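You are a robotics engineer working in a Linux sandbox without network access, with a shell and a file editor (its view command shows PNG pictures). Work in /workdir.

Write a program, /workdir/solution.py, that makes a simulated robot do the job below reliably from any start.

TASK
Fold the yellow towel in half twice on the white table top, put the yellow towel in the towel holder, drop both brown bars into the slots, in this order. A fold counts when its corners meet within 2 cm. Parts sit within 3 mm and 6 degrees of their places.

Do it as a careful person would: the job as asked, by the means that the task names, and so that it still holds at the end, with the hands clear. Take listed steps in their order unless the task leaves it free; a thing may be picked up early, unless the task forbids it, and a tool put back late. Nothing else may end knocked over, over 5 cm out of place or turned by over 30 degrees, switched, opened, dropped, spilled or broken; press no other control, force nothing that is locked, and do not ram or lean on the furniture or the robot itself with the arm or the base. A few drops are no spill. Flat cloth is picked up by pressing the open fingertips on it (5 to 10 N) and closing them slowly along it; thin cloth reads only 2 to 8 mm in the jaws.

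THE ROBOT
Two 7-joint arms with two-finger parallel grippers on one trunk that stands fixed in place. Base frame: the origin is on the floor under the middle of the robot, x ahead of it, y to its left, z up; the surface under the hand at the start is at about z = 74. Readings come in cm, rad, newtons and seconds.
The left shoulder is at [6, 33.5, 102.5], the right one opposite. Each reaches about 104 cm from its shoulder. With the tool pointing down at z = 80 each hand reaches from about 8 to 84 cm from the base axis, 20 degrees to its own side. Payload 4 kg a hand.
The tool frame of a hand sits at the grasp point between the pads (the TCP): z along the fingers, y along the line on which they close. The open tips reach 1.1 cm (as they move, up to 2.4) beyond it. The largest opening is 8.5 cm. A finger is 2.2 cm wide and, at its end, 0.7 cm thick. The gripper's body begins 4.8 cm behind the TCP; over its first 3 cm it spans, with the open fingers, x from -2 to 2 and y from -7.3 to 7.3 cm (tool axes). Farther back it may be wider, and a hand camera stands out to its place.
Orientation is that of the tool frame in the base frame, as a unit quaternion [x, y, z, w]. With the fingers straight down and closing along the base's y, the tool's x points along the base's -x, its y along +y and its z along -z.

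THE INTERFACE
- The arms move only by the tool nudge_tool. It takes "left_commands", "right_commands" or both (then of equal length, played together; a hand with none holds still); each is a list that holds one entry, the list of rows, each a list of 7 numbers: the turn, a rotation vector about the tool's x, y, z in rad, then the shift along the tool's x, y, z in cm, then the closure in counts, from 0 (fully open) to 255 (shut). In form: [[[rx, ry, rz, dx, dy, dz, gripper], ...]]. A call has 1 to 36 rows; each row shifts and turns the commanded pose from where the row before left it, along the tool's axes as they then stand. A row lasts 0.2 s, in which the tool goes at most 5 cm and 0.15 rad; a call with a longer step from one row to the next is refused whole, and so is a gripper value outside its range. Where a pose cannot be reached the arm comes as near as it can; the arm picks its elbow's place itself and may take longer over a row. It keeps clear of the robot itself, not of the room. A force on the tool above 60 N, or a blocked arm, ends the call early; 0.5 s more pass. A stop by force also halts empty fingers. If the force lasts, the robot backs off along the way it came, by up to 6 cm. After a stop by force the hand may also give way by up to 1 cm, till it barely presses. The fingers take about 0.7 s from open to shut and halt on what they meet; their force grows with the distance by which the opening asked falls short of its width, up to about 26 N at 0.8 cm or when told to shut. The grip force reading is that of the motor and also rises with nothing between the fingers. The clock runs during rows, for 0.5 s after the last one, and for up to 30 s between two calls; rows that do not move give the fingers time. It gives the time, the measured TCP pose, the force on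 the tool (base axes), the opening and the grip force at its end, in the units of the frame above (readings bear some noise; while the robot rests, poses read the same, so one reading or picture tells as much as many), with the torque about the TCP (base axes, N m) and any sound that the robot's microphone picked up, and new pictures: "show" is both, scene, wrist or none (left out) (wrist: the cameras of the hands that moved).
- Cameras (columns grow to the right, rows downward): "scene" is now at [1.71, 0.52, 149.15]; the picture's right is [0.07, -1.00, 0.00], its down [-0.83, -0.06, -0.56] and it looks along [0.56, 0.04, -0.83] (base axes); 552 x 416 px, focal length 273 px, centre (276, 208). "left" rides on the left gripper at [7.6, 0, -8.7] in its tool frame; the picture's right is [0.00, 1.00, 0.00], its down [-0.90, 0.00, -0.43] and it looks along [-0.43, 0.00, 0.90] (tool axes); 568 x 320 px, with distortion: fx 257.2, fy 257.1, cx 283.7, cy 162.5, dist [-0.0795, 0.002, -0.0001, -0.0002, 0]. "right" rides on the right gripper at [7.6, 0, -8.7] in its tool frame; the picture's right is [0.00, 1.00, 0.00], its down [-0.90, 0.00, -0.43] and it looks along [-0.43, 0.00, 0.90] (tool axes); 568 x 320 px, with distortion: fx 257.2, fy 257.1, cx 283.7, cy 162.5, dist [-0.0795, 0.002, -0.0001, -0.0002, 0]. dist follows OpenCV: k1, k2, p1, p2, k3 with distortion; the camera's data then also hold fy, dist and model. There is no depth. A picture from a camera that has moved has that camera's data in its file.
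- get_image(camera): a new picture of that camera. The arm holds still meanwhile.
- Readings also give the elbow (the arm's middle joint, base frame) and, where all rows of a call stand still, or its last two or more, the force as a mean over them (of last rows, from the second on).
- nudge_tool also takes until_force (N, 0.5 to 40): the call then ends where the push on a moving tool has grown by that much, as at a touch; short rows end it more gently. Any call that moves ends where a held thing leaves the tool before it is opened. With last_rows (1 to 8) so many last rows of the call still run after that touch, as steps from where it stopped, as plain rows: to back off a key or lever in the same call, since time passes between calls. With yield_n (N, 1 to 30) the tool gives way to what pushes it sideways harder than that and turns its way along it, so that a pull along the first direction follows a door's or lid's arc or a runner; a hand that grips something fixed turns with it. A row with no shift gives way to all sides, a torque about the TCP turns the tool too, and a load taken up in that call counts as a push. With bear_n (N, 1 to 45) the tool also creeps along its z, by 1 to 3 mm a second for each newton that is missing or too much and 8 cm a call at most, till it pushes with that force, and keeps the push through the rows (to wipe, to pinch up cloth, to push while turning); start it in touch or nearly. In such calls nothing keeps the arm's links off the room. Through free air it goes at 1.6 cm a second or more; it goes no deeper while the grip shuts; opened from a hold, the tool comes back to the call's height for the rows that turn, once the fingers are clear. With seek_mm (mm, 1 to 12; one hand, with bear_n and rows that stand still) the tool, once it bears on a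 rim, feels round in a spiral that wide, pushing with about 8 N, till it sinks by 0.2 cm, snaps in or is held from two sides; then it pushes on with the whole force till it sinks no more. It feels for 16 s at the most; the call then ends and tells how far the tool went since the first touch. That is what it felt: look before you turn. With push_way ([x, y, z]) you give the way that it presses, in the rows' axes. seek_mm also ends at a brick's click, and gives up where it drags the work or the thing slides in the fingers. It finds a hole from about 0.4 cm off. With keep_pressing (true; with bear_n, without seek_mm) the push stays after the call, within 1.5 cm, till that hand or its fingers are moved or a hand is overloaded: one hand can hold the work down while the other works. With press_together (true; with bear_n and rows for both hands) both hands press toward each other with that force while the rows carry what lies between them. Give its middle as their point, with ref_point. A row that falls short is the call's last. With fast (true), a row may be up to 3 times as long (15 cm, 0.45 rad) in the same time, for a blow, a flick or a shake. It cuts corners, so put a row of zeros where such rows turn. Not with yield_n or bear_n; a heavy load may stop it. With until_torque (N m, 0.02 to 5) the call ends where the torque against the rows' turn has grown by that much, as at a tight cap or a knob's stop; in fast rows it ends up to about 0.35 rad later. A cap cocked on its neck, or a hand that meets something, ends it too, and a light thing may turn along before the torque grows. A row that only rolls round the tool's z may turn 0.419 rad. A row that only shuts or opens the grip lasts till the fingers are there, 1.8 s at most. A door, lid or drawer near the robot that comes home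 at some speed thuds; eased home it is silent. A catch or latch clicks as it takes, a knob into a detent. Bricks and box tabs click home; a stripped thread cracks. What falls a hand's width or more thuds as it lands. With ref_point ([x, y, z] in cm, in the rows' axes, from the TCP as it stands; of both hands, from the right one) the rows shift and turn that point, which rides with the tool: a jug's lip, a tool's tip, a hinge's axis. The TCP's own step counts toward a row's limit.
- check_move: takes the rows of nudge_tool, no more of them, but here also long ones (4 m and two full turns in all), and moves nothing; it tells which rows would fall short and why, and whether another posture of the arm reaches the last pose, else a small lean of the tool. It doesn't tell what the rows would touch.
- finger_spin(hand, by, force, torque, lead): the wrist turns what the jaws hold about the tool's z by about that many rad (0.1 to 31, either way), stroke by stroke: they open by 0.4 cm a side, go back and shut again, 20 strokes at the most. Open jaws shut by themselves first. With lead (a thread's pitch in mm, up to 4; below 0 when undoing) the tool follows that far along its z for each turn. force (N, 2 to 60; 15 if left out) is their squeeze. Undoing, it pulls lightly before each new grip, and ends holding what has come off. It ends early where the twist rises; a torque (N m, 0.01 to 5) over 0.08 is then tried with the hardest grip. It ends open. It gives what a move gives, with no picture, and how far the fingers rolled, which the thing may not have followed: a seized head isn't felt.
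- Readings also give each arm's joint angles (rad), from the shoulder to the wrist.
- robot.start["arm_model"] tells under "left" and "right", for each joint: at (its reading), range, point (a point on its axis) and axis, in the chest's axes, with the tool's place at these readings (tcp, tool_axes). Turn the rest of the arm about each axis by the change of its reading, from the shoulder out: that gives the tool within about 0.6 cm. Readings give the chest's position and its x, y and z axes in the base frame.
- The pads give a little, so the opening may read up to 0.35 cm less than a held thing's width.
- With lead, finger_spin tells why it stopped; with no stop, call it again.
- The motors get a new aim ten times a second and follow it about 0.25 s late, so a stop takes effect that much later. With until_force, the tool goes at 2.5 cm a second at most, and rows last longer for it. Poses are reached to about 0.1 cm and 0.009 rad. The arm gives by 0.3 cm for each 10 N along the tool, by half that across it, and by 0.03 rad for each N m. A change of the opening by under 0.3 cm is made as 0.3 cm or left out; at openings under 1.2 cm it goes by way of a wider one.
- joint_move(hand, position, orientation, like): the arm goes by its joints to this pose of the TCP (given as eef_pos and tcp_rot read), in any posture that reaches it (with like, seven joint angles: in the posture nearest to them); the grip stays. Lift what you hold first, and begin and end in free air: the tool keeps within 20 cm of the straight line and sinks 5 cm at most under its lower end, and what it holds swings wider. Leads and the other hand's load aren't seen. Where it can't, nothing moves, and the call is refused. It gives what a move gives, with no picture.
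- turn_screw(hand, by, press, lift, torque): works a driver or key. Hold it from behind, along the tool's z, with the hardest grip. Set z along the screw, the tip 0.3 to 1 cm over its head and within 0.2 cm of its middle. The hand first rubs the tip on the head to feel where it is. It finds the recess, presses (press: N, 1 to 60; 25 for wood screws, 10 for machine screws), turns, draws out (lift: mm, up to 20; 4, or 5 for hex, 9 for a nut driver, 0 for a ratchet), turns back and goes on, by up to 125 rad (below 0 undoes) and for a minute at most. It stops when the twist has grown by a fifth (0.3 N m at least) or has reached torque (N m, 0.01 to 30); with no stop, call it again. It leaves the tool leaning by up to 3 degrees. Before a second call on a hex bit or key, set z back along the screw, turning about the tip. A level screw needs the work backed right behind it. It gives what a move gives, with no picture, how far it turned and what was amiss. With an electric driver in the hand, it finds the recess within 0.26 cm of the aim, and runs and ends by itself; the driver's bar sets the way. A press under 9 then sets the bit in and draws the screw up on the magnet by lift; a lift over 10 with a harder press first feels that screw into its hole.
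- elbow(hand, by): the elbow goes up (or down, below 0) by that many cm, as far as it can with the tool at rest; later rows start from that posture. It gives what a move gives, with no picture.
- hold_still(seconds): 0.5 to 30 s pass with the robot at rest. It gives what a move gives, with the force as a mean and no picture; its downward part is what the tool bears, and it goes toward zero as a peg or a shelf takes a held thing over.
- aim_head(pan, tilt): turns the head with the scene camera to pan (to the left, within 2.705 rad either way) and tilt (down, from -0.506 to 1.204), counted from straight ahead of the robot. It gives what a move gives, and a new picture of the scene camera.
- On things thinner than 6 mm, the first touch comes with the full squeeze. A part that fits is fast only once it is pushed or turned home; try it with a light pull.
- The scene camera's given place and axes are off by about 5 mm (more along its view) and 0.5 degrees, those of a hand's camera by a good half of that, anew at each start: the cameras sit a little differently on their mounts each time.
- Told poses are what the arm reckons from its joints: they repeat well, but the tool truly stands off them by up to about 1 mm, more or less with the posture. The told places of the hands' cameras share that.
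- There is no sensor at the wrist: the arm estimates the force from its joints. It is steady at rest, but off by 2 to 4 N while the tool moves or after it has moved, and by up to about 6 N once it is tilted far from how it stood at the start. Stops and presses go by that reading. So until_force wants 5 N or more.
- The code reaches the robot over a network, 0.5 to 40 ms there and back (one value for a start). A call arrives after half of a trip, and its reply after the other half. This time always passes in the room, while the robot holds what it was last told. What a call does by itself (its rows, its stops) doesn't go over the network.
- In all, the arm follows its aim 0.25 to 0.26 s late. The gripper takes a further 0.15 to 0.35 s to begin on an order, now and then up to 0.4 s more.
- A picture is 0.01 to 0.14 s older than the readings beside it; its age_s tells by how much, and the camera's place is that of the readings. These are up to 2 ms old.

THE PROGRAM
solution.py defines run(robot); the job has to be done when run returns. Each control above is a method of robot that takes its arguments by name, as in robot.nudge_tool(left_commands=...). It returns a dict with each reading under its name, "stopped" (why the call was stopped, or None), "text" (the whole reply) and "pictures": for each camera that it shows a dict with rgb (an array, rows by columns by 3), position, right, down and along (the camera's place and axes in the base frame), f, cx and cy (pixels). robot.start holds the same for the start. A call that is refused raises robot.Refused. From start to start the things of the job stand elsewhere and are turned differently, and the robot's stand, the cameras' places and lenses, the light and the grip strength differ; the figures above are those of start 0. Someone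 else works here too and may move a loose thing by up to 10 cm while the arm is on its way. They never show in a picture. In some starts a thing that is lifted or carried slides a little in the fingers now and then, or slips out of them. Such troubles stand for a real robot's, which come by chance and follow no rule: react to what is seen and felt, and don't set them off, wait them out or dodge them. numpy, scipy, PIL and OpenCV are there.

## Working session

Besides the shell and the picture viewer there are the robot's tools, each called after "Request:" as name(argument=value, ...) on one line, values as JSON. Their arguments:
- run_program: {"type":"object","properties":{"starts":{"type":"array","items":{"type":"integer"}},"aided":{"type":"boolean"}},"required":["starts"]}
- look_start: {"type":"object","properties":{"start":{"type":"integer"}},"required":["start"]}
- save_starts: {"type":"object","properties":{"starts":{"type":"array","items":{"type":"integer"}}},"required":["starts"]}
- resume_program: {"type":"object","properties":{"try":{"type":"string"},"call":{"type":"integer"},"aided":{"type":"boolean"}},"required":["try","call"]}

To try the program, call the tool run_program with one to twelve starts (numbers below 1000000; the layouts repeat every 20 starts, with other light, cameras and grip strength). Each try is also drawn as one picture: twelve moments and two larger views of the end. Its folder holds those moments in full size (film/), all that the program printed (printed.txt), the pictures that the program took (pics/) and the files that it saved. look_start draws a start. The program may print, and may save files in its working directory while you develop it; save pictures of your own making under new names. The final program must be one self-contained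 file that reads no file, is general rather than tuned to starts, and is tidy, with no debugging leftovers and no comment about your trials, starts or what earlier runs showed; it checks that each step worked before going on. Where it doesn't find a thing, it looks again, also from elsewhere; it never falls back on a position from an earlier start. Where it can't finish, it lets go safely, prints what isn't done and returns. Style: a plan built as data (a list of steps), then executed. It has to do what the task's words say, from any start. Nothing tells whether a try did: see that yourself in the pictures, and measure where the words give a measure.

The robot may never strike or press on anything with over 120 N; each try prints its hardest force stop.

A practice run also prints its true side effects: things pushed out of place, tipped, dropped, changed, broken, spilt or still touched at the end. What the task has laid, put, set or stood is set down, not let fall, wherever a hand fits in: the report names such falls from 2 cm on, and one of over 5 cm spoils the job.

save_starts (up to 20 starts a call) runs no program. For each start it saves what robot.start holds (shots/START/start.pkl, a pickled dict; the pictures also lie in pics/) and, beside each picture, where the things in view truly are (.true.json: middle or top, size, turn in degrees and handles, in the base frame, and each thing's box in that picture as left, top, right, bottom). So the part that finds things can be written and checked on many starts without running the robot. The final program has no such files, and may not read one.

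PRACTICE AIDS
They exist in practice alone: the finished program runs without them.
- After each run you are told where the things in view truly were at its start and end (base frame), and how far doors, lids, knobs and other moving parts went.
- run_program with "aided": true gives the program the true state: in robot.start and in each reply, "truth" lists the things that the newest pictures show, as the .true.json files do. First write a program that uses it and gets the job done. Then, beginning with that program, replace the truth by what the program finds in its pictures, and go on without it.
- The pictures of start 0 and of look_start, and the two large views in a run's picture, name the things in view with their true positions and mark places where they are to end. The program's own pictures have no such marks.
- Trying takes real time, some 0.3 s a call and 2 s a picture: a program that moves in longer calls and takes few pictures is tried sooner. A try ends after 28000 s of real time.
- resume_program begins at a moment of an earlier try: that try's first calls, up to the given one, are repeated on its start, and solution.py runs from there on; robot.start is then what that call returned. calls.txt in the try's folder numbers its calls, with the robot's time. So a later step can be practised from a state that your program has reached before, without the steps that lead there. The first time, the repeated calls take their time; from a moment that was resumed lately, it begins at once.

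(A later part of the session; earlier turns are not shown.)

Request:
run_program(starts=[160,178,165,162,166,168,169,170,173,174,176,177], aided=true)

```text
start 160: the program ran to its end; ended at 213 s after 104 calls; force stops 0; side effects: none; picture: runs/090_start160/film.png
truly, at the start (base frame, cm): yellow towel middle [60.0, -1.5, 74.1], its own corners [[74.7, 19.3, 74.1], [45.4, 19.3, 74.1], [45.3, -22.1, 74.1], [74.6, -22.4, 74.1]], 99% lying open; white table top top [73.5, -21.5, 74.0], turned 90.0 degrees; towel holder top [59.0, 35.5, 74.8], turned 90.0 degrees; holder bar middle [58.5, -27.9, 75.0], turned -179.0 degrees; holder bar middle [60.3, -37.8, 75.0], turned 179.0 degrees; towel holder middle [59.0, 35.5, 77.0], turned -90.0 degrees; teal mailer left inner wall middle [53.5, -43.8, 74.1], turned to 0.0 degrees (shut 90.0, open 0.0); teal mailer left wall top middle [53.5, -46.8, 74.1], turned to 0.0 degrees (shut 90.0, open 0.0); teal mailer left outer wall middle [53.5, -49.7, 74.1], turned to -0.0 degrees (shut 90.0, open 0.0); teal mailer left front ear middle [45.6, -50.4, 74.1], turned to -0.0 degrees (shut 90.0, open 0.0)
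truly, at the end (base frame, cm): yellow towel middle [58.9, 34.8, 75.5], its own corners [[48.9, 41.5, 75.6], [49.0, 41.2, 74.9], [49.2, 41.2, 75.1], [49.2, 41.4, 75.5]], 24% lying open; towel holder top [59.0, 35.5, 74.8], turned 90.0 degrees
truly, parts that move: teal mailer left inner wall turns from 90 (shut) to 0 (open) degrees: 0 at the start, 0 to 0 on the way, 0 at the end; teal mailer left wall top turns from 90 (shut) to 0 (open) degrees: 0 at the start, 0 to 0 on the way, 0 at the end; teal mailer left outer wall turns from 90 (shut) to 0 (open) degrees: -0 at the start, -0 to -0 on the way, -0 at the end; teal mailer left front ear turns from 90 (shut) to 0 (open) degrees: -0 at the start, -0 to -0 on the way, -0 at the end; teal mailer front wall turns from 90 (shut) to 0 (open) degrees: 0 at the start, 0 to 0 on the way, 0 at the end; teal mailer right front ear turns from 90 (shut) to 0 (open) degrees: -0 at the start, -0 to -0 on the way, -0 at the end; teal mailer right outer wall turns from 90 (shut) to 0 (open) degrees: -0 at the start, -0 to -0 on the way, -0 at the end; teal mailer right wall top turns from 90 (shut) to 0 (open) degrees: 0 at the start, 0 to 0 on the way, 0 at the end
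Done.

start 178: the program ran to its end; ended at 217 s after 104 calls; force stops 0; side effects: none; picture: runs/090_start178/film.png
truly, at the start (base frame, cm): yellow towel middle [38.2, 4.9, 74.1], its own corners [[54.9, 24.1, 74.1], [25.8, 27.1, 74.1], [21.5, -14.0, 74.1], [50.6, -17.4, 74.1]], 100% lying open; white table top top [53.5, -16.5, 74.0], turned 90.0 degrees; towel holder top [39.0, 40.5, 74.8], turned 90.0 degrees; holder bar middle [48.7, -23.0, 75.0], turned 176.0 degrees; holder bar middle [47.7, -30.1, 75.0], turned -177.0 degrees; towel holder middle [39.0, 40.5, 77.0], turned -90.0 degrees; teal mailer left inner wall middle [33.5, -38.8, 74.1], turned to 0.0 degrees (shut 90.0, open 0.0)
truly, at the end (base frame, cm): yellow towel middle [39.1, 39.9, 75.8], its own corners [[28.9, 46.1, 75.5], [29.1, 45.7, 74.9], [29.2, 45.8, 75.0], [29.2, 45.9, 75.2]], 21% lying open; towel holder top [39.0, 40.5, 74.8], turned 90.0 degrees; teal mailer right front ear middle [25.6, -66.6, 74.1], turned to -0.0 degrees (shut 90.0, open 0.0); teal mailer right inner wall middle [33.5, -73.2, 74.1], turned to 0.0 degrees (shut 90.0, open 0.0); teal mailer front wall middle [25.5, -56.0, 74.1], turned to 0.0 degrees (shut 90.0, open 0.0); teal mailer right wall top middle [33.5, -70.2, 74.1], turned to 0.0 degrees (shut 90.0, open 0.0); teal mailer right outer wall middle [33.5, -67.3, 74.1], turned to -0.0 degrees (shut 90.0, open 0.0); filter lever middle [28.6, -101.0, 74.9], turned -120.0 degrees; sesame brittle packet middle [38.5, -83.2, 75.3], turned -2.0 degrees; towel holder middle [39.0, 40.5, 77.0], turned -90.0 degrees; teal mailer middle [33.5, -56.0, 74.1], turned -90.0 degrees
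truly, parts that move: teal mailer left inner wall turns from 90 (shut) to 0 (open) degrees: 0 at the start, 0 to 0 on the way, 0 at the end; teal mailer back wall turns from 90 (shut) to 0 (open) degrees: -0 at the start, -0 to -0 on the way, -0 at the end; teal mailer right outer wall turns from 90 (shut) to 0 (open) degrees: -0 at the start, -0 to -0 on the way, -0 at the end; teal mailer right back ear turns from 90 (shut) to 0 (open) degrees: 0 at the start, 0 to 0 on the way, 0 at the end; teal mailer front wall turns from 90 (shut) to 0 (open) degrees: 0 at the start, 0 to 0 on the way, 0 at the end; teal mailer left outer wall turns from 90 (shut) to 0 (open) degrees: -0 at the start, -0 to -0 on the way, -0 at the end; teal mailer lid turns from 90 (shut) to 0 (open) degrees: -0 at the start, -0 to -0 on the way, -0 at the end; teal mailer left back ear turns from 90 (shut) to 0 (open) degrees: 0 at the start, 0 to 0 on the way, 0 at the end
Done.

start 165: the program ran to its end; ended at 237 s after 133 calls; force stops 0; side effects: none; picture: runs/090_start165/film.png
truly, at the start (base frame, cm): yellow towel middle [50.0, 3.5, 74.1], its own corners [[64.6, 24.3, 74.1], [35.4, 24.3, 74.1], [35.4, -17.1, 74.1], [64.7, -17.4, 74.1]], 99% lying open; white table top top [63.5, -16.5, 74.0], turned 90.0 degrees; towel holder top [49.0, 40.5, 74.8], turned 90.0 degrees; holder bar middle [42.3, -20.3, 75.0], turned -175.0 degrees; holder bar middle [54.1, -27.3, 75.0], turned -167.0 degrees; towel holder middle [49.0, 40.5, 77.0], turned -90.0 degrees; teal mailer left inner wall middle [43.5, -38.8, 74.1], turned to 0.0 degrees (shut 90.0, open 0.0); teal mailer left wall top middle [43.5, -41.7, 74.1], turned to 0.0 degrees (shut 90.0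, open 0.0); teal mailer left back ear middle [51.4, -45.4, 74.1], turned to 0.0 degrees (shut 90.0, open 0.0); teal mailer left outer wall middle [43.5, -44.7, 74.1], turned to -0.0 degrees (shut 90.0, open 0.0); teal mailer left lid wing middle [59.6, -46.6, 74.1], turned to 0.0 degrees (shut 90.0, open 0.0)
truly, at the end (base frame, cm): yellow towel middle [51.8, 11.7, 74.8], its own corners [[39.4, 17.2, 74.1], [38.0, 13.1, 74.1], [49.8, 21.2, 74.1], [50.9, 24.2, 75.5]], 33% lying open; white table top top [63.5, -16.5, 74.0], turned 90.0 degrees; towel holder top [49.0, 40.5, 74.8], turned 90.0 degrees; holder bar middle [42.3, -20.3, 75.0], turned -175.0 degrees; holder bar middle [54.1, -27.3, 75.0], turned -167.0 degrees; teal mailer right front ear middle [35.6, -66.6, 74.1], turned to -0.0 degrees (shut 90.0, open 0.0); towel holder middle [49.0, 40.5, 77.0], turned -90.0 degrees; teal mailer right inner wall middle [43.5, -73.1, 74.1], turned to 0.0 degrees (shut 90.0, open 0.0)
truly, parts that move: teal mailer left inner wall turns from 90 (shut) to 0 (open) degrees: 0 at the start, 0 to 0 on the way, 0 at the end; teal mailer left wall top turns from 90 (shut) to 0 (open) degrees: 0 at the start, 0 to 0 on the way, 0 at the end; teal mailer left back ear turns from 90 (shut) to 0 (open) degrees: 0 at the start, 0 to 0 on the way, 0 at the end; teal mailer left outer wall turns from 90 (shut) to 0 (open) degrees: -0 at the start, -0 to -0 on the way, -0 at the end; teal mailer left lid wing turns from 90 (shut) to 0 (open) degrees: 0 at the start, 0 to 0 on the way, 0 at the end; teal mailer front wall turns from 90 (shut) to 0 (open) degrees: 0 at the start, 0 to 0 on the way, 0 at the end; teal mailer right outer wall turns from 90 (shut) to 0 (open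) degrees: -0 at the start, -0 to -0 on the way, -0 at the end; teal mailer left front ear turns from 90 (shut) to 0 (open) degrees: -0 at the start, -0 to -0 on the way, -0 at the end
fold the towel in half again: the lower layer is not in the fingers
fold the towel in half again: the lower layer is not in the fingers
Not done: fold the towel in half again; put the towel in the holder

start 162: the program ran to its end; ended at 210 s after 104 calls; force stops 0; side effects: none; picture: runs/090_start162/film.png
truly, at the start (base frame, cm): yellow towel middle [40.0, -1.5, 74.1], its own corners [[54.6, 19.3, 74.1], [25.4, 19.3, 74.1], [25.4, -22.1, 74.1], [54.7, -22.4, 74.1]], 99% lying open; white table top top [53.5, -21.5, 74.0], turned 90.0 degrees; towel holder top [39.0, 35.5, 74.8], turned 90.0 degrees; holder bar middle [54.0, -26.9, 75.0], turned -176.0 degrees; holder bar middle [37.5, -38.5, 75.0], turned 171.0 degrees; towel holder middle [39.0, 35.5, 77.0], turned -90.0 degrees; teal mailer left inner wall middle [33.5, -43.8, 74.1], turned to 0.0 degrees (shut 90.0, open 0.0); teal mailer left wall top middle [33.5, -46.8, 74.1], turned to 0.0 degrees (shut 90.0, open 0.0)
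truly, at the end (base frame, cm): yellow towel middle [38.8, 34.7, 75.4], its own corners [[28.6, 41.4, 75.6], [28.8, 41.1, 74.9], [29.3, 41.2, 75.0], [28.9, 41.4, 75.2]], 24% lying open; towel holder top [39.0, 35.5, 74.8], turned 90.0 degrees; teal mailer right front ear middle [25.6, -71.6, 74.1], turned to -0.0 degrees (shut 90.0, open 0.0); teal mailer front wall middle [25.5, -61.0, 74.1], turned to 0.0 degrees (shut 90.0, open 0.0); teal mailer right inner wall middle [33.5, -78.2, 74.1], turned to 0.0 degrees (shut 90.0, open 0.0); teal mailer right wall top middle [33.5, -75.2, 74.1], turned to 0.0 degrees (shut 90.0, open 0.0); teal mailer right outer wall middle [33.5, -72.2, 74.1], turned to -0.0 degrees (shut 90.0, open 0.0); teal mailer middle [33.5, -61.0, 74.1], turned -90.0 degrees; towel holder middle [39.0, 35.5, 77.0], turned -90.0 degrees; sesame brittle packet middle [38.5, -88.2, 75.3], turned -2.0 degrees; teal mailer right back ear middle [41.4, -71.6, 74.1], turned to 0.0 degrees (shut 90.0, open 0.0)
truly, parts that move: teal mailer left inner wall turns from 90 (shut) to 0 (open) degrees: 0 at the start, 0 to 0 on the way, 0 at the end; teal mailer left wall top turns from 90 (shut) to 0 (open) degrees: 0 at the start, 0 to 0 on the way, 0 at the end; teal mailer back wall turns from 90 (shut) to 0 (open) degrees: -0 at the start, -0 to -0 on the way, -0 at the end; teal mailer left outer wall turns from 90 (shut) to 0 (open) degrees: -0 at the start, -0 to -0 on the way, -0 at the end; teal mailer left back ear turns from 90 (shut) to 0 (open) degrees: 0 at the start, 0 to 0 on the way, 0 at the end; teal mailer front wall turns from 90 (shut) to 0 (open) degrees: 0 at the start, 0 to 0 on the way, 0 at the end; teal mailer left front ear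 turns from 90 (shut) to 0 (open) degrees: -0 at the start, -0 to -0 on the way, -0 at the end; teal mailer lid turns from 90 (shut) to 0 (open) degrees: -0 at the start, -0 to -0 on the way, -0 at the end
Done.

start 166: the program ran to its end; ended at 253 s after 132 calls; force stops 0; side effects: none; picture: runs/090_start166/film.png
truly, at the start (base frame, cm): yellow towel middle [50.0, -1.5, 74.1], its own corners [[64.7, 19.3, 74.1], [35.4, 19.3, 74.1], [35.3, -22.1, 74.1], [64.6, -22.4, 74.1]], 99% lying open; white table top top [63.5, -21.5, 74.0], turned 90.0 degrees; towel holder top [49.0, 35.5, 74.8], turned 90.0 degrees; holder bar middle [43.8, -25.8, 75.0], turned 174.0 degrees; holder bar middle [51.7, -37.4, 75.0], turned 157.0 degrees; towel holder middle [49.0, 35.5, 77.0], turned -90.0 degrees; teal mailer left inner wall middle [43.5, -43.8, 74.1], turned to 0.0 degrees (shut 90.0, open 0.0); teal mailer left wall top middle [43.5, -46.8, 74.1], turned to 0.0 degrees (shut 90.0, open 0.0); teal mailer left outer wall middle [43.5, -49.7, 74.1], turned to -0.0 degrees (shut 90.0, open 0.0); teal mailer left back ear middle [51.4, -50.4, 74.1], turned to 0.0 degrees (shut 90.0, open 0.0); teal mailer left front ear middle [35.6, -50.4, 74.1], turned to -0.0 degrees (shut 90.0, open 0.0); teal mailer left lid wing middle [59.6, -51.6, 74.1], turned to 0.0 degrees (shut 90.0, open 0.0)
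truly, at the end (base frame, cm): yellow towel middle [49.5, 35.1, 75.7], its own corners [[38.5, 41.2, 75.1], [40.0, 40.8, 74.9], [40.3, 40.9, 75.0], [39.3, 41.0, 75.1]], 23% lying open; towel holder top [49.0, 35.5, 74.8], turned 90.0 degrees; teal mailer right front ear middle [35.6, -71.6, 74.1], turned to -0.0 degrees (shut 90.0, open 0.0); teal mailer front wall middle [35.5, -61.0, 74.1], turned to 0.0 degrees (shut 90.0, open 0.0); towel holder middle [49.0, 35.5, 77.0], turned -90.0 degrees; teal mailer right inner wall middle [43.5, -78.2, 74.1], turned to 0.0 degrees (shut 90.0, open 0.0); teal mailer right wall top middle [43.5, -75.2, 74.1], turned to 0.0 degrees (shut 90.0, open 0.0)
truly, parts that move: teal mailer left inner wall turns from 90 (shut) to 0 (open) degrees: 0 at the start, 0 to 0 on the way, 0 at the end; teal mailer left wall top turns from 90 (shut) to 0 (open) degrees: 0 at the start, 0 to 0 on the way, 0 at the end; teal mailer left outer wall turns from 90 (shut) to 0 (open) degrees: -0 at the start, -0 to -0 on the way, -0 at the end; teal mailer left back ear turns from 90 (shut) to 0 (open) degrees: 0 at the start, 0 to 0 on the way, 0 at the end; teal mailer left front ear turns from 90 (shut) to 0 (open) degrees: -0 at the start, -0 to -0 on the way, -0 at the end; teal mailer left lid wing turns from 90 (shut) to 0 (open) degrees: 0 at the start, 0 to 0 on the way, 0 at the end; teal mailer front wall turns from 90 (shut) to 0 (open) degrees: 0 at the start, 0 to 0 on the way, 0 at the end; teal mailer right front ear turns from 90 (shut) to 0 (open) degrees: -0 at the start, -0 to -0 on the way, -0 at the end
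fold the towel in half again: the lower layer is not in the fingers
Done.

start 168: the program ran to its end; ended at 216 s after 104 calls; force stops 0; side effects: none; picture: runs/090_start168/film.png
truly, at the start (base frame, cm): yellow towel middle [45.0, -6.5, 74.1], its own corners [[59.6, 14.3, 74.1], [30.4, 14.3, 74.1], [30.4, -27.1, 74.1], [59.7, -27.4, 74.1]], 99% lying open; white table top top [58.5, -26.5, 74.0], turned 90.0 degrees; towel holder top [44.0, 30.5, 74.8], turned 90.0 degrees; holder bar middle [45.9, -32.8, 75.0], turned 1.0 degrees; holder bar middle [51.3, -44.0, 75.0], turned 168.0 degrees; towel holder middle [44.0, 30.5, 77.0], turned -90.0 degrees; teal mailer left inner wall middle [38.5, -48.8, 74.1], turned to 0.0 degrees (shut 90.0, open 0.0); teal mailer left wall top middle [38.5, -51.7, 74.1], turned to 0.0 degrees (shut 90.0, open 0.0); teal mailer left back ear middle [46.4, -55.4, 74.1], turned to 0.0 degrees (shut 90.0, open 0.0); teal mailer left outer wall middle [38.5, -54.7, 74.1], turned to -0.0 degrees (shut 90.0, open 0.0); teal mailer left lid wing middle [54.6, -56.6, 74.1], turned to 0.0 degrees (shut 90.0, open 0.0); teal mailer left front ear middle [30.6, -55.4, 74.1], turned to -0.0 degrees (shut 90.0, open 0.0)
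truly, at the end (base frame, cm): yellow towel middle [43.9, 30.6, 75.6], its own corners [[33.8, 36.1, 76.1], [33.3, 35.7, 74.9], [33.6, 35.9, 75.0], [33.8, 36.1, 75.3]], 22% lying open; towel holder top [44.0, 30.5, 74.8], turned 90.0 degrees; teal mailer right front ear middle [30.6, -76.6, 74.1], turned to -0.0 degrees (shut 90.0, open 0.0); teal mailer front wall middle [30.5, -66.0, 74.1], turned to 0.0 degrees (shut 90.0, open 0.0); towel holder middle [44.0, 30.5, 77.0], turned -90.0 degrees; teal mailer right outer wall middle [38.5, -77.2, 74.1], turned to -0.0 degrees (shut 90.0, open 0.0); teal mailer right wall top middle [38.5, -80.2, 74.1], turned to 0.0 degrees (shut 90.0, open 0.0); teal mailer right inner wall middle [38.5, -83.2, 74.1], turned to 0.0 degrees (shut 90.0, open 0.0); teal mailer middle [38.5, -66.0, 74.1], turned -90.0 degrees
truly, parts that move: teal mailer left inner wall turns from 90 (shut) to 0 (open) degrees: 0 at the start, 0 to 0 on the way, 0 at the end; teal mailer left wall top turns from 90 (shut) to 0 (open) degrees: 0 at the start, 0 to 0 on the way, 0 at the end; teal mailer left back ear turns from 90 (shut) to 0 (open) degrees: 0 at the start, 0 to 0 on the way, 0 at the end; teal mailer left outer wall turns from 90 (shut) to 0 (open) degrees: -0 at the start, -0 to -0 on the way, -0 at the end; teal mailer left lid wing turns from 90 (shut) to 0 (open) degrees: 0 at the start, 0 to 0 on the way, 0 at the end; teal mailer left front ear turns from 90 (shut) to 0 (open) degrees: -0 at the start, -0 to -0 on the way, -0 at the end; teal mailer front wall turns from 90 (shut) to 0 (open) degrees: 0 at the start, 0 to 0 on the way, 0 at the end; teal mailer back wall turns from 90 (shut) to 0 (open) degrees: -0 at the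 start, -0 to -0 on the way, -0 at the end
Done.

start 169: the program ran to its end; ended at 211 s after 104 calls; force stops 0; side effects: none; picture: runs/090_start169/film.png
truly, at the start (base frame, cm): yellow towel middle [43.0, -4.9, 74.1], its own corners [[57.6, 16.0, 74.1], [28.3, 15.8, 74.1], [28.4, -25.6, 74.1], [57.7, -25.7, 74.1]], 99% lying open; white table top top [58.5, -26.5, 74.0], turned 90.0 degrees; towel holder top [44.0, 30.5, 74.8], turned 90.0 degrees; holder bar middle [38.5, -34.3, 75.0], turned -172.0 degrees; holder bar middle [43.5, -41.4, 75.0], turned -4.0 degrees; towel holder middle [44.0, 30.5, 77.0], turned -90.0 degrees; teal mailer left inner wall middle [38.5, -48.8, 74.1], turned to 0.0 degrees (shut 90.0, open 0.0); teal mailer left wall top middle [38.5, -51.7, 74.1], turned to 0.0 degrees (shut 90.0, open 0.0); teal mailer left back ear middle [46.4, -55.4, 74.1], turned to 0.0 degrees (shut 90.0, open 0.0); teal mailer left outer wall middle [38.5, -54.7, 74.1], turned to -0.0 degrees (shut 90.0, open 0.0); teal mailer left lid wing middle [54.6, -56.6, 74.1], turned to 0.0 degrees (shut 90.0, open 0.0); teal mailer left front ear middle [30.6, -55.4, 74.1], turned to -0.0 degrees (shut 90.0, open 0.0)
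truly, at the end (base frame, cm): yellow towel middle [44.0, 29.5, 75.6], its own corners [[33.6, 35.4, 75.3], [33.8, 35.0, 74.9], [34.2, 35.2, 75.0], [33.8, 35.3, 75.2]], 21% lying open; towel holder top [44.0, 30.5, 74.8], turned 90.0 degrees; teal mailer right front ear middle [30.6, -76.6, 74.1], turned to -0.0 degrees (shut 90.0, open 0.0); teal mailer front wall middle [30.5, -66.0, 74.1], turned to 0.0 degrees (shut 90.0, open 0.0); towel holder middle [44.0, 30.5, 77.0], turned -90.0 degrees; teal mailer right outer wall middle [38.5, -77.2, 74.1], turned to -0.0 degrees (shut 90.0, open 0.0); teal mailer right wall top middle [38.5, -80.2, 74.1], turned to 0.0 degrees (shut 90.0, open 0.0); teal mailer right inner wall middle [38.5, -83.2, 74.1], turned to 0.0 degrees (shut 90.0, open 0.0); teal mailer middle [38.5, -66.0, 74.1], turned -90.0 degrees
truly, parts that move: teal mailer left inner wall turns from 90 (shut) to 0 (open) degrees: 0 at the start, 0 to 0 on the way, 0 at the end; teal mailer left wall top turns from 90 (shut) to 0 (open) degrees: 0 at the start, 0 to 0 on the way, 0 at the end; teal mailer left back ear turns from 90 (shut) to 0 (open) degrees: 0 at the start, 0 to 0 on the way, 0 at the end; teal mailer left outer wall turns from 90 (shut) to 0 (open) degrees: -0 at the start, -0 to -0 on the way, -0 at the end; teal mailer left lid wing turns from 90 (shut) to 0 (open) degrees: 0 at the start, 0 to 0 on the way, 0 at the end; teal mailer left front ear turns from 90 (shut) to 0 (open) degrees: -0 at the start, -0 to -0 on the way, -0 at the end; teal mailer front wall turns from 90 (shut) to 0 (open) degrees: 0 at the start, 0 to 0 on the way, 0 at the end; teal mailer back wall turns from 90 (shut) to 0 (open) degrees: -0 at the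 start, -0 to -0 on the way, -0 at the end
Done.

start 170: the program ran to its end; ended at 206 s after 104 calls; force stops 0; side effects: none; picture: runs/090_start170/film.png
truly, at the start (base frame, cm): yellow towel middle [49.3, -10.2, 74.1], its own corners [[62.6, 11.5, 74.1], [33.4, 9.6, 74.1], [36.0, -31.7, 74.1], [65.3, -30.1, 74.1]], 100% lying open; white table top top [63.5, -31.5, 74.0], turned 90.0 degrees; towel holder top [49.0, 25.5, 74.8], turned 90.0 degrees; holder bar middle [46.4, -37.8, 75.0], turned -172.0 degrees; holder bar middle [46.1, -45.5, 75.0], turned -175.0 degrees; towel holder middle [49.0, 25.5, 77.0], turned -90.0 degrees; teal mailer left inner wall middle [43.5, -53.8, 74.1], turned to 0.0 degrees (shut 90.0, open 0.0); teal mailer left wall top middle [43.5, -56.7, 74.1], turned to 0.0 degrees (shut 90.0, open 0.0); teal mailer left back ear middle [51.4, -60.4, 74.1], turned to 0.0 degrees (shut 90.0, open 0.0); teal mailer left outer wall middle [43.5, -59.7, 74.1], turned to -0.0 degrees (shut 90.0, open 0.0); teal mailer left lid wing middle [59.6, -61.6, 74.1], turned to 0.0 degrees (shut 90.0, open 0.0); teal mailer left front ear middle [35.6, -60.4, 74.1], turned to -0.0 degrees (shut 90.0, open 0.0)
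truly, at the end (base frame, cm): yellow towel middle [48.8, 24.5, 75.5], its own corners [[38.8, 31.1, 75.7], [38.8, 30.9, 74.9], [39.0, 30.7, 75.1], [39.0, 31.0, 75.2]], 24% lying open; towel holder top [49.0, 25.5, 74.8], turned 90.0 degrees; teal mailer right front ear middle [35.6, -81.6, 74.1], turned to -0.0 degrees (shut 90.0, open 0.0); teal mailer front wall middle [35.5, -71.0, 74.1], turned to 0.0 degrees (shut 90.0, open 0.0); towel holder middle [49.0, 25.5, 77.0], turned -90.0 degrees; teal mailer right outer wall middle [43.5, -82.2, 74.1], turned to -0.0 degrees (shut 90.0, open 0.0)
truly, parts that move: teal mailer left inner wall turns from 90 (shut) to 0 (open) degrees: 0 at the start, 0 to 0 on the way, 0 at the end; teal mailer left wall top turns from 90 (shut) to 0 (open) degrees: 0 at the start, 0 to 0 on the way, 0 at the end; teal mailer left back ear turns from 90 (shut) to 0 (open) degrees: 0 at the start, 0 to 0 on the way, 0 at the end; teal mailer left outer wall turns from 90 (shut) to 0 (open) degrees: -0 at the start, -0 to -0 on the way, -0 at the end; teal mailer left lid wing turns from 90 (shut) to 0 (open) degrees: 0 at the start, 0 to 0 on the way, 0 at the end; teal mailer left front ear turns from 90 (shut) to 0 (open) degrees: -0 at the start, -0 to -0 on the way, -0 at the end; teal mailer front wall turns from 90 (shut) to 0 (open) degrees: 0 at the start, 0 to 0 on the way, 0 at the end; teal mailer back wall turns from 90 (shut) to 0 (open) degrees: -0 at the start, -0 to -0 on the way, -0 at the end
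Done.

start 173: the program ran to its end; ended at 206 s after 104 calls; force stops 0; side effects: none; picture: runs/090_start173/film.png
truly, at the start (base frame, cm): yellow towel middle [55.1, -5.0, 74.1], its own corners [[71.3, 14.7, 74.1], [42.1, 16.8, 74.1], [39.0, -24.5, 74.1], [68.1, -26.9, 74.1]], 100% lying open; white table top top [63.5, -26.5, 74.0], turned 90.0 degrees; towel holder top [49.0, 30.5, 74.8], turned 90.0 degrees; holder bar middle [43.9, -32.1, 75.0], turned 178.0 degrees; holder bar middle [52.3, -42.3, 75.0], turned 153.0 degrees; teal mailer left inner wall middle [43.5, -48.8, 74.1], turned to 0.0 degrees (shut 90.0, open 0.0); towel holder middle [49.0, 30.5, 77.0], turned -90.0 degrees; teal mailer left wall top middle [43.5, -51.8, 74.1], turned to 0.0 degrees (shut 90.0, open 0.0); teal mailer left outer wall middle [43.5, -54.7, 74.1], turned to -0.0 degrees (shut 90.0, open 0.0); teal mailer left back ear middle [51.4, -55.4, 74.1], turned to 0.0 degrees (shut 90.0, open 0.0); teal mailer left front ear middle [35.6, -55.4, 74.1], turned to -0.0 degrees (shut 90.0, open 0.0); teal mailer left lid wing middle [59.6, -56.6, 74.1], turned to 0.0 degrees (shut 90.0, open 0.0)
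truly, at the end (base frame, cm): yellow towel middle [49.1, 30.1, 75.6], its own corners [[38.9, 36.2, 75.8], [39.0, 36.1, 74.9], [39.3, 35.9, 75.1], [39.1, 36.1, 75.2]], 21% lying open; towel holder top [49.0, 30.5, 74.8], turned 90.0 degrees; teal mailer right front ear middle [35.6, -76.6, 74.1], turned to -0.0 degrees (shut 90.0, open 0.0); teal mailer front wall middle [35.5, -66.0, 74.1], turned to 0.0 degrees (shut 90.0, open 0.0); towel holder middle [49.0, 30.5, 77.0], turned -90.0 degrees; teal mailer right outer wall middle [43.5, -77.3, 74.1], turned to -0.0 degrees (shut 90.0, open 0.0); teal mailer right wall top middle [43.5, -80.2, 74.1], turned to 0.0 degrees (shut 90.0, open 0.0)
truly, parts that move: teal mailer left inner wall turns from 90 (shut) to 0 (open) degrees: 0 at the start, 0 to 0 on the way, 0 at the end; teal mailer left wall top turns from 90 (shut) to 0 (open) degrees: 0 at the start, 0 to 0 on the way, 0 at the end; teal mailer left outer wall turns from 90 (shut) to 0 (open) degrees: -0 at the start, -0 to -0 on the way, -0 at the end; teal mailer left back ear turns from 90 (shut) to 0 (open) degrees: 0 at the start, 0 to 0 on the way, 0 at the end; teal mailer left front ear turns from 90 (shut) to 0 (open) degrees: -0 at the start, -0 to -0 on the way, -0 at the end; teal mailer left lid wing turns from 90 (shut) to 0 (open) degrees: 0 at the start, 0 to 0 on the way, 0 at the end; teal mailer front wall turns from 90 (shut) to 0 (open) degrees: 0 at the start, 0 to 0 on the way, 0 at the end; teal mailer back wall turns from 90 (shut) to 0 (open) degrees: -0 at the start, -0 to -0 on the way, -0 at the end
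Done.

start 174: the program ran to its end; ended at 213 s after 104 calls; force stops 0; side effects: none; picture: runs/090_start174/film.png
truly, at the start (base frame, cm): yellow towel middle [55.0, -1.2, 74.1], its own corners [[72.2, 17.6, 74.1], [43.1, 21.3, 74.1], [37.9, -19.8, 74.1], [66.9, -23.7, 74.1]], 100% lying open; white table top top [63.5, -21.5, 74.0], turned 90.0 degrees; towel holder top [49.0, 35.5, 74.8], turned 90.0 degrees; holder bar middle [47.3, -28.1, 75.0], turned -175.0 degrees; holder bar middle [59.0, -37.7, 75.0], turned 164.0 degrees; towel holder middle [49.0, 35.5, 77.0], turned -90.0 degrees; teal mailer left inner wall middle [43.5, -43.8, 74.1], turned to 0.0 degrees (shut 90.0, open 0.0); teal mailer left wall top middle [43.5, -46.7, 74.1], turned to 0.0 degrees (shut 90.0, open 0.0); teal mailer left outer wall middle [43.5, -49.7, 74.1], turned to -0.0 degrees (shut 90.0, open 0.0)
truly, at the end (base frame, cm): yellow towel middle [49.2, 35.0, 75.7], its own corners [[39.0, 41.1, 75.8], [39.3, 40.9, 74.9], [39.4, 40.8, 75.1], [39.2, 40.9, 75.2]], 20% lying open; towel holder top [49.0, 35.5, 74.8], turned 90.0 degrees; teal mailer right front ear middle [35.6, -71.6, 74.1], turned to -0.0 degrees (shut 90.0, open 0.0); towel holder middle [49.0, 35.5, 77.0], turned -90.0 degrees; teal mailer front wall middle [35.5, -61.0, 74.1], turned to 0.0 degrees (shut 90.0, open 0.0); teal mailer right inner wall middle [43.5, -78.1, 74.1], turned to 0.0 degrees (shut 90.0, open 0.0); teal mailer right wall top middle [43.5, -75.2, 74.1], turned to 0.0 degrees (shut 90.0, open 0.0)
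truly, parts that move: teal mailer left inner wall turns from 90 (shut) to 0 (open) degrees: 0 at the start, 0 to 0 on the way, 0 at the end; teal mailer left wall top turns from 90 (shut) to 0 (open) degrees: 0 at the start, 0 to 0 on the way, 0 at the end; teal mailer left outer wall turns from 90 (shut) to 0 (open) degrees: -0 at the start, -0 to -0 on the way, -0 at the end; teal mailer front wall turns from 90 (shut) to 0 (open) degrees: 0 at the start, 0 to 0 on the way, 0 at the end; teal mailer left front ear turns from 90 (shut) to 0 (open) degrees: -0 at the start, -0 to -0 on the way, -0 at the end; teal mailer right front ear turns from 90 (shut) to 0 (open) degrees: -0 at the start, -0 to -0 on the way, -0 at the end; teal mailer back wall turns from 90 (shut) to 0 (open) degrees: -0 at the start, -0 to -0 on the way, -0 at the end; teal mailer right outer wall turns from 90 (shut) to 0 (open) degrees: -0 at the start, -0 to -0 on the way, -0 at the end
Done.

start 176: the program ran to its end; ended at 211 s after 104 calls; force stops 0; side effects: none; picture: runs/090_start176/film.png
truly, at the start (base frame, cm): yellow towel middle [43.5, 0.1, 74.1], its own corners [[58.2, 20.9, 74.1], [28.9, 20.9, 74.1], [28.8, -20.4, 74.1], [58.1, -20.8, 74.1]], 99% lying open; white table top top [58.5, -21.5, 74.0], turned 90.0 degrees; towel holder top [44.0, 35.5, 74.8], turned 90.0 degrees; holder bar middle [53.2, -25.1, 75.0], turned 180.0 degrees; holder bar middle [56.6, -37.9, 75.0], turned 20.0 degrees; teal mailer left inner wall middle [38.5, -43.8, 74.1], turned to 0.0 degrees (shut 90.0, open 0.0); towel holder middle [44.0, 35.5, 77.0], turned -90.0 degrees; teal mailer left wall top middle [38.5, -46.7, 74.1], turned to 0.0 degrees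 (shut 90.0, open 0.0); teal mailer left back ear middle [46.4, -50.4, 74.1], turned to 0.0 degrees (shut 90.0, open 0.0); teal mailer left lid wing middle [54.6, -51.6, 74.1], turned to 0.0 degrees (shut 90.0, open 0.0); teal mailer left outer wall middle [38.5, -49.7, 74.1], turned to -0.0 degrees (shut 90.0, open 0.0)
truly, at the end (base frame, cm): yellow towel middle [44.2, 35.2, 75.7], its own corners [[34.1, 41.4, 75.3], [34.1, 40.9, 74.9], [34.4, 41.2, 75.0], [34.2, 41.2, 75.2]], 20% lying open; towel holder top [44.0, 35.5, 74.8], turned 90.0 degrees; teal mailer right front ear middle [30.6, -71.6, 74.1], turned to -0.0 degrees (shut 90.0, open 0.0); teal mailer front wall middle [30.5, -61.0, 74.1], turned to 0.0 degrees (shut 90.0, open 0.0); teal mailer right inner wall middle [38.5, -78.2, 74.1], turned to 0.0 degrees (shut 90.0, open 0.0); teal mailer right wall top middle [38.5, -75.2, 74.1], turned to 0.0 degrees (shut 90.0, open 0.0); towel holder middle [44.0, 35.5, 77.0], turned -90.0 degrees; teal mailer right outer wall middle [38.5, -72.2, 74.1], turned to -0.0 degrees (shut 90.0, open 0.0); teal mailer middle [38.5, -61.0, 74.1], turned -90.0 degrees
truly, parts that move: teal mailer left inner wall turns from 90 (shut) to 0 (open) degrees: 0 at the start, 0 to 0 on the way, 0 at the end; teal mailer left wall top turns from 90 (shut) to 0 (open) degrees: 0 at the start, 0 to 0 on the way, 0 at the end; teal mailer left back ear turns from 90 (shut) to 0 (open) degrees: 0 at the start, 0 to 0 on the way, 0 at the end; teal mailer left lid wing turns from 90 (shut) to 0 (open) degrees: 0 at the start, 0 to 0 on the way, 0 at the end; teal mailer left outer wall turns from 90 (shut) to 0 (open) degrees: -0 at the start, -0 to -0 on the way, -0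 at the end; teal mailer front wall turns from 90 (shut) to 0 (open) degrees: 0 at the start, 0 to 0 on the way, 0 at the end; teal mailer left front ear turns from 90 (shut) to 0 (open) degrees: -0 at the start, -0 to -0 on the way, -0 at the end; teal mailer back wall turns from 90 (shut) to 0 (open) degrees: -0 at the start, -0 to -0 on the way, -0 at the end
Done.

start 177: the program ran to its end; ended at 213 s after 110 calls; force stops 0; side effects: none; picture: runs/090_start177/film.png
truly, at the start (base frame, cm): yellow towel middle [51.5, -1.2, 74.1], its own corners [[61.2, 22.4, 74.1], [32.8, 15.8, 74.1], [41.8, -24.5, 74.1], [70.4, -18.3, 74.1]], 100% lying open; white table top top [58.5, -21.5, 74.0], turned 90.0 degrees; towel holder top [44.0, 35.5, 74.8], turned 90.0 degrees; holder bar middle [52.3, -28.2, 75.0], turned 177.0 degrees; holder bar middle [44.3, -38.1, 75.0], turned 167.0 degrees; teal mailer left inner wall middle [38.5, -43.8, 74.1], turned to 0.0 degrees (shut 90.0, open 0.0); towel holder middle [44.0, 35.5, 77.0], turned -90.0 degrees; teal mailer left wall top middle [38.5, -46.7, 74.1], turned to 0.0 degrees (shut 90.0, open 0.0); teal mailer left back ear middle [46.4, -50.4, 74.1], turned to 0.0 degrees (shut 90.0, open 0.0); teal mailer left outer wall middle [38.5, -49.7, 74.1], turned to -0.0 degrees (shut 90.0, open 0.0); teal mailer left lid wing middle [54.6, -51.6, 74.1], turned to 0.0 degrees (shut 90.0, open 0.0); teal mailer left front ear middle [30.6, -50.4, 74.1], turned to -0.0 degrees (shut 90.0, open 0.0)
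truly, at the end (base frame, cm): yellow towel middle [44.0, 34.8, 75.7], its own corners [[33.5, 40.7, 75.3], [33.4, 39.5, 74.9], [34.3, 40.7, 75.1], [34.1, 40.8, 75.2]], 20% lying open; towel holder top [44.0, 35.5, 74.8], turned 90.0 degrees; teal mailer right front ear middle [30.6, -71.6, 74.1], turned to -0.0 degrees (shut 90.0, open 0.0); teal mailer front wall middle [30.5, -61.0, 74.1], turned to 0.0 degrees (shut 90.0, open 0.0); teal mailer right inner wall middle [38.5, -78.2, 74.1], turned to 0.0 degrees (shut 90.0, open 0.0); towel holder middle [44.0, 35.5, 77.0], turned -90.0 degrees; teal mailer right wall top middle [38.5, -75.2, 74.1], turned to 0.0 degrees (shut 90.0, open 0.0); teal mailer right outer wall middle [38.5, -72.2, 74.1], turned to -0.0 degrees (shut 90.0, open 0.0); teal mailer middle [38.5, -61.0, 74.1], turned -90.0 degrees
truly, parts that move: teal mailer left inner wall turns from 90 (shut) to 0 (open) degrees: 0 at the start, 0 to 0 on the way, 0 at the end; teal mailer left wall top turns from 90 (shut) to 0 (open) degrees: 0 at the start, 0 to 0 on the way, 0 at the end; teal mailer left back ear turns from 90 (shut) to 0 (open) degrees: 0 at the start, 0 to 0 on the way, 0 at the end; teal mailer left outer wall turns from 90 (shut) to 0 (open) degrees: -0 at the start, -0 to -0 on the way, -0 at the end; teal mailer left lid wing turns from 90 (shut) to 0 (open) degrees: 0 at the start, 0 to 0 on the way, 0 at the end; teal mailer left front ear turns from 90 (shut) to 0 (open) degrees: -0 at the start, -0 to -0 on the way, -0 at the end; teal mailer front wall turns from 90 (shut) to 0 (open) degrees: 0 at the start, 0 to 0 on the way, 0 at the end; teal mailer back wall turns from 90 (shut) to 0 (open) degrees: -0 at the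 start, -0 to -0 on the way, -0 at the end
Done.
```

```bash
cd /workdir && r=$(ls runs | tail -1 | cut -c1-3); echo $r; python3 t35.py $r; python3 t34.py $r; python3 t36.py $r
```

```text
090
090_178  L  0.10 in 1.7 R -0.06 in 1.0 take [1.8 1.6 1.4 1.8] hang [19.6 19.6 19.5 19.2] g 0.24 0.24 dx 0.3 0.7 dy -0.1  0.4 top 75.3
090_169  L -0.34 in 1.7 R -0.12 in 0.9 take [1.9 1.6 1.6 1.6] hang [19.6 19.6 19.4 19.3] g 0.29 0.32 dx 0.3 0.6 dy -0.1  0.3 top 75.2
090_165  L -0.03 in 1.6 R -0.04 in 0.9 take [1.7 1.7 1.6 1.7] hang [19.5 19.5 19.5 19.5] g 0.24 0.29 dx 0.4 0.5 dy -0.1  0.3 top 75.3
090_166  L  0.04 in 1.8 R -0.01 in 0.8 take [1.7 1.6 1.5 1.7] hang [19.4 19.4 19.4 19.3] g 0.24 0.27 dx 0.4 0.5 dy  0.0  0.3 top 75.1
090_168  L  0.12 in 1.5 R  0.03 in 1.0 take [1.7 1.7 1.5 1.7] hang [19.7 19.7 19.4 19.3] g 0.27 0.27 dx 0.4 0.5 dy -0.1  0.4 top 75.3
090_170  L -0.06 in 1.7 R -0.15 in 0.9 take [1.7 1.6 1.6 1.6] hang [19.5 19.5 19.5 19.4] g 0.29 0.29 dx 0.4 0.5 dy  0.0  0.3 top 75.2
090_173  L -0.12 in 1.6 R -0.09 in 0.8 take [1.9 1.6 1.6 1.8] hang [19.4 19.5 19.5 19.4] g 0.29 0.29 dx 0.3 0.5 dy -0.1  0.3 top 75.2
090_160  L  0.08 in 1.2 R  0.13 in 1.1 take [2.  1.4 1.4 2. ] hang [19.5 19.4 19.4 19.4] g 0.27 0.27 dx 0.5 0.4 dy  0.0  0.2 top 75.2
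090_177  L  0.03 in 1.6 R  0.12 in 0.9 take [1.8 1.7 1.5 1.8] hang [19.5 19.5 19.5 19.4] g 0.27 0.24 dx 0.3 0.4 dy -0.1  0.4 top 75.3
090_162  L  0.06 in 1.7 R -0.23 in 0.9 take [1.7 1.7 1.6 1.7] hang [19.6 19.6 19.4 19.3] g 0.29 0.29 dx 0.4 0.4 dy  0.0  0.5 top 75.2
090_174  L -0.05 in 1.5 R -0.14 in 0.9 take [1.6 1.8 1.5 1.8] hang [19.4 19.4 19.4 19.4] g 0.29 0.29 dx 0.4 0.4 dy  0.0  0.3 top 75.1
090_176  L  0.08 in 1.6 R -0.08 in 1.1 take [1.8 1.6 1.4 1.8] hang [19.5 19.5 19.5 19.4] g 0.28 0.28 dx 0.4 0.3 dy -0.1  0.4 top 75.7
090_165  dx 0.4 0.5 dy -0.1  0.3 top 75.3 | tip-mid y top -0.05 low -0.15 inset top 1.46 low 1.01 | take [2.6 2.4 1.3 1.3] g 0.33 0.24
090_166  dx 0.4 0.5 dy  0.0  0.3 top 75.1 | tip-mid y top  0.02 low -0.13 inset top 1.31 low 0.86 | take [2.3 2.1 1.4 1.4] g 0.27 0.27
090_170  dx 0.4 0.5 dy  0.0  0.3 top 75.2 | tip-mid y top -0.13 low -0.28 inset top 1.38 low 0.93 | take [2.3 2.3 1.1 1.2] g 0.43 0.36
090_174  dx 0.4 0.4 dy  0.0  0.3 top 75.1 | tip-mid y top  0.00 low -0.15 inset top 1.46 low 1.06 | take [2.2 2.1 1.3 1.3] g 0.52 0.36
090_178  dx 0.3 0.7 dy -0.1  0.4 top 75.3 | tip-mid y top  0.09 low -0.06 inset top 1.47 low 0.97 | take [2.3 2.1 1.2 1.3] g 0.29 0.36
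090_177  dx 0.3 0.4 dy -0.1  0.4 top 75.3 | tip-mid y top  0.08 low -0.07 inset top 1.38 low 1.03 | take [2.2 2.  1.2 1.4] g 0.37 0.37
090_176  dx 0.4 0.3 dy -0.1  0.4 top 75.7 | tip-mid y top  0.12 low -0.03 inset top 1.50 low 1.15 | take [2.2 2.  1.3 1.4] g 0.48 0.4
090_168  dx 0.4 0.5 dy -0.1  0.4 top 75.3 | tip-mid y top  0.08 low -0.07 inset top 1.68 low 1.23 | take [2.1 2.  1.4 1.4] g 0.35 0.43
090_173  dx 0.3 0.5 dy -0.1  0.3 top 75.2 | tip-mid y top  0.03 low -0.07 inset top 1.30 low 0.90 | take [2.2 2.1 1.1 1.2] g 0.48 0.48
090_169  dx 0.3 0.6 dy -0.1  0.3 top 75.2 | tip-mid y top -0.12 low -0.22 inset top 1.46 low 1.01 | take [2.3 2.1 1.1 1.2] g 0.23 0.49
090_160  dx 0.5 0.4 dy  0.0  0.2 top 75.2 | tip-mid y top -0.01 low -0.11 inset top 1.57 low 1.12 | take [1.9 1.8 1.4 1.5] g 0.46 0.57
090_162  dx 0.4 0.4 dy  0.0  0.5 top 75.2 | tip-mid y top -0.03 low -0.28 inset top 1.47 low 1.07 | take [2.4 2.3 0.8 1.1] g 0.51 0.61
090_177  L [ 6.2  6.1  5.8  5.1] spine 8.43 in 1.6 drift -0.61 moved [-0.8 -0.9 -1.0 -1.0] hang [ 6.2  6.7  6.7  6.1] g 0.71 end [ 0.1  0.0 -1.2] M 1.5
090_162  L [ 6.2  6.3  6.2  5.6] spine 8.66 in 1.8 drift -0.15 moved [ 0.0  0.1  0.0  0.0] hang [ 6.9  7.1  7.3  7.5] g 0.99 end [ 0.0 -0.2 -0.3] M 0.9
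090_178  L [ 6.3  6.2  6.3  5.4] spine 8.10 in 1.5 drift -0.37 moved [ 0.4  0.5  0.4  0.5] hang [ 6.9  7.1  7.2  7.6] g 0.65 end [-0.2 -0.3 -0.4] M 0.7
090_176  L [ 6.3  6.1  6.1  5.5] spine 8.25 in 1.6 drift -0.30 moved [-0.2 -0.2 -0.2 -0.2] hang [ 6.8  6.9  7.2  7.1] g 0.76 end [-0.2 -0.2 -0.5] M 0.6
090_174  L [ 6.4  6.2  6.2  5.5] spine 8.15 in 1.7 drift -0.31 moved [ 0.1 -0.1 -0.1 -0.1] hang [ 6.9  6.9  7.1  7.3] g 0.65 end [-0.2 -0.3 -0.2] M 1.0
090_168  L [ 6.4  6.2  6.1  5.5] spine 8.23 in 1.4 drift -0.35 moved [ 0.2  0.4  0.6  0.5] hang [ 6.9  6.9  7.1  7.5] g 0.65 end [ 0.0 -0.2 -0.4] M 1.4
090_166  L [ 6.4  6.2  6.3  5.6] spine 8.53 in 1.5 drift -0.27 moved [ 0.3  0.4  0.2  0.3] hang [ 6.8  7.0  7.2  7.5] g 0.69 end [-0.2 -0.3 -0.4] M 1.8
090_169  L [ 6.4  6.2  6.2  5.5] spine 8.20 in 1.4 drift -0.21 moved [-0.1 -0.4 -0.4 -0.5] hang [ 6.6  6.9  7.0  7.0] g 0.68 end [-0.1 -0.2 -0.4] M 0.7
090_160  L [ 6.4  6.2  6.2  5.5] spine 8.38 in 1.6 drift -0.38 moved [ 0.3  0.5  0.7  0.7] hang [ 6.6  6.8  7.0  7.6] g 0.65 end [-0.1 -0.3 -0.3] M 0.8
090_173  L [ 6.4  6.2  6.1  5.5] spine 8.15 in 1.5 drift -0.36 moved [ 0.1  0.3  0.4  0.4] hang [ 6.9  7.1  7.2  7.6] g 0.64 end [-0.1 -0.3 -0.1] M 0.9
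090_170  L [ 6.5  6.3  6.1  5.4] spine 8.13 in 1.6 drift -0.50 moved [ 0.0  0.2  0.3  0.4] hang [ 6.8  7.0  7.1  7.5] g 0.65 end [-0.1 -0.4 -0.2] M 0.8
```

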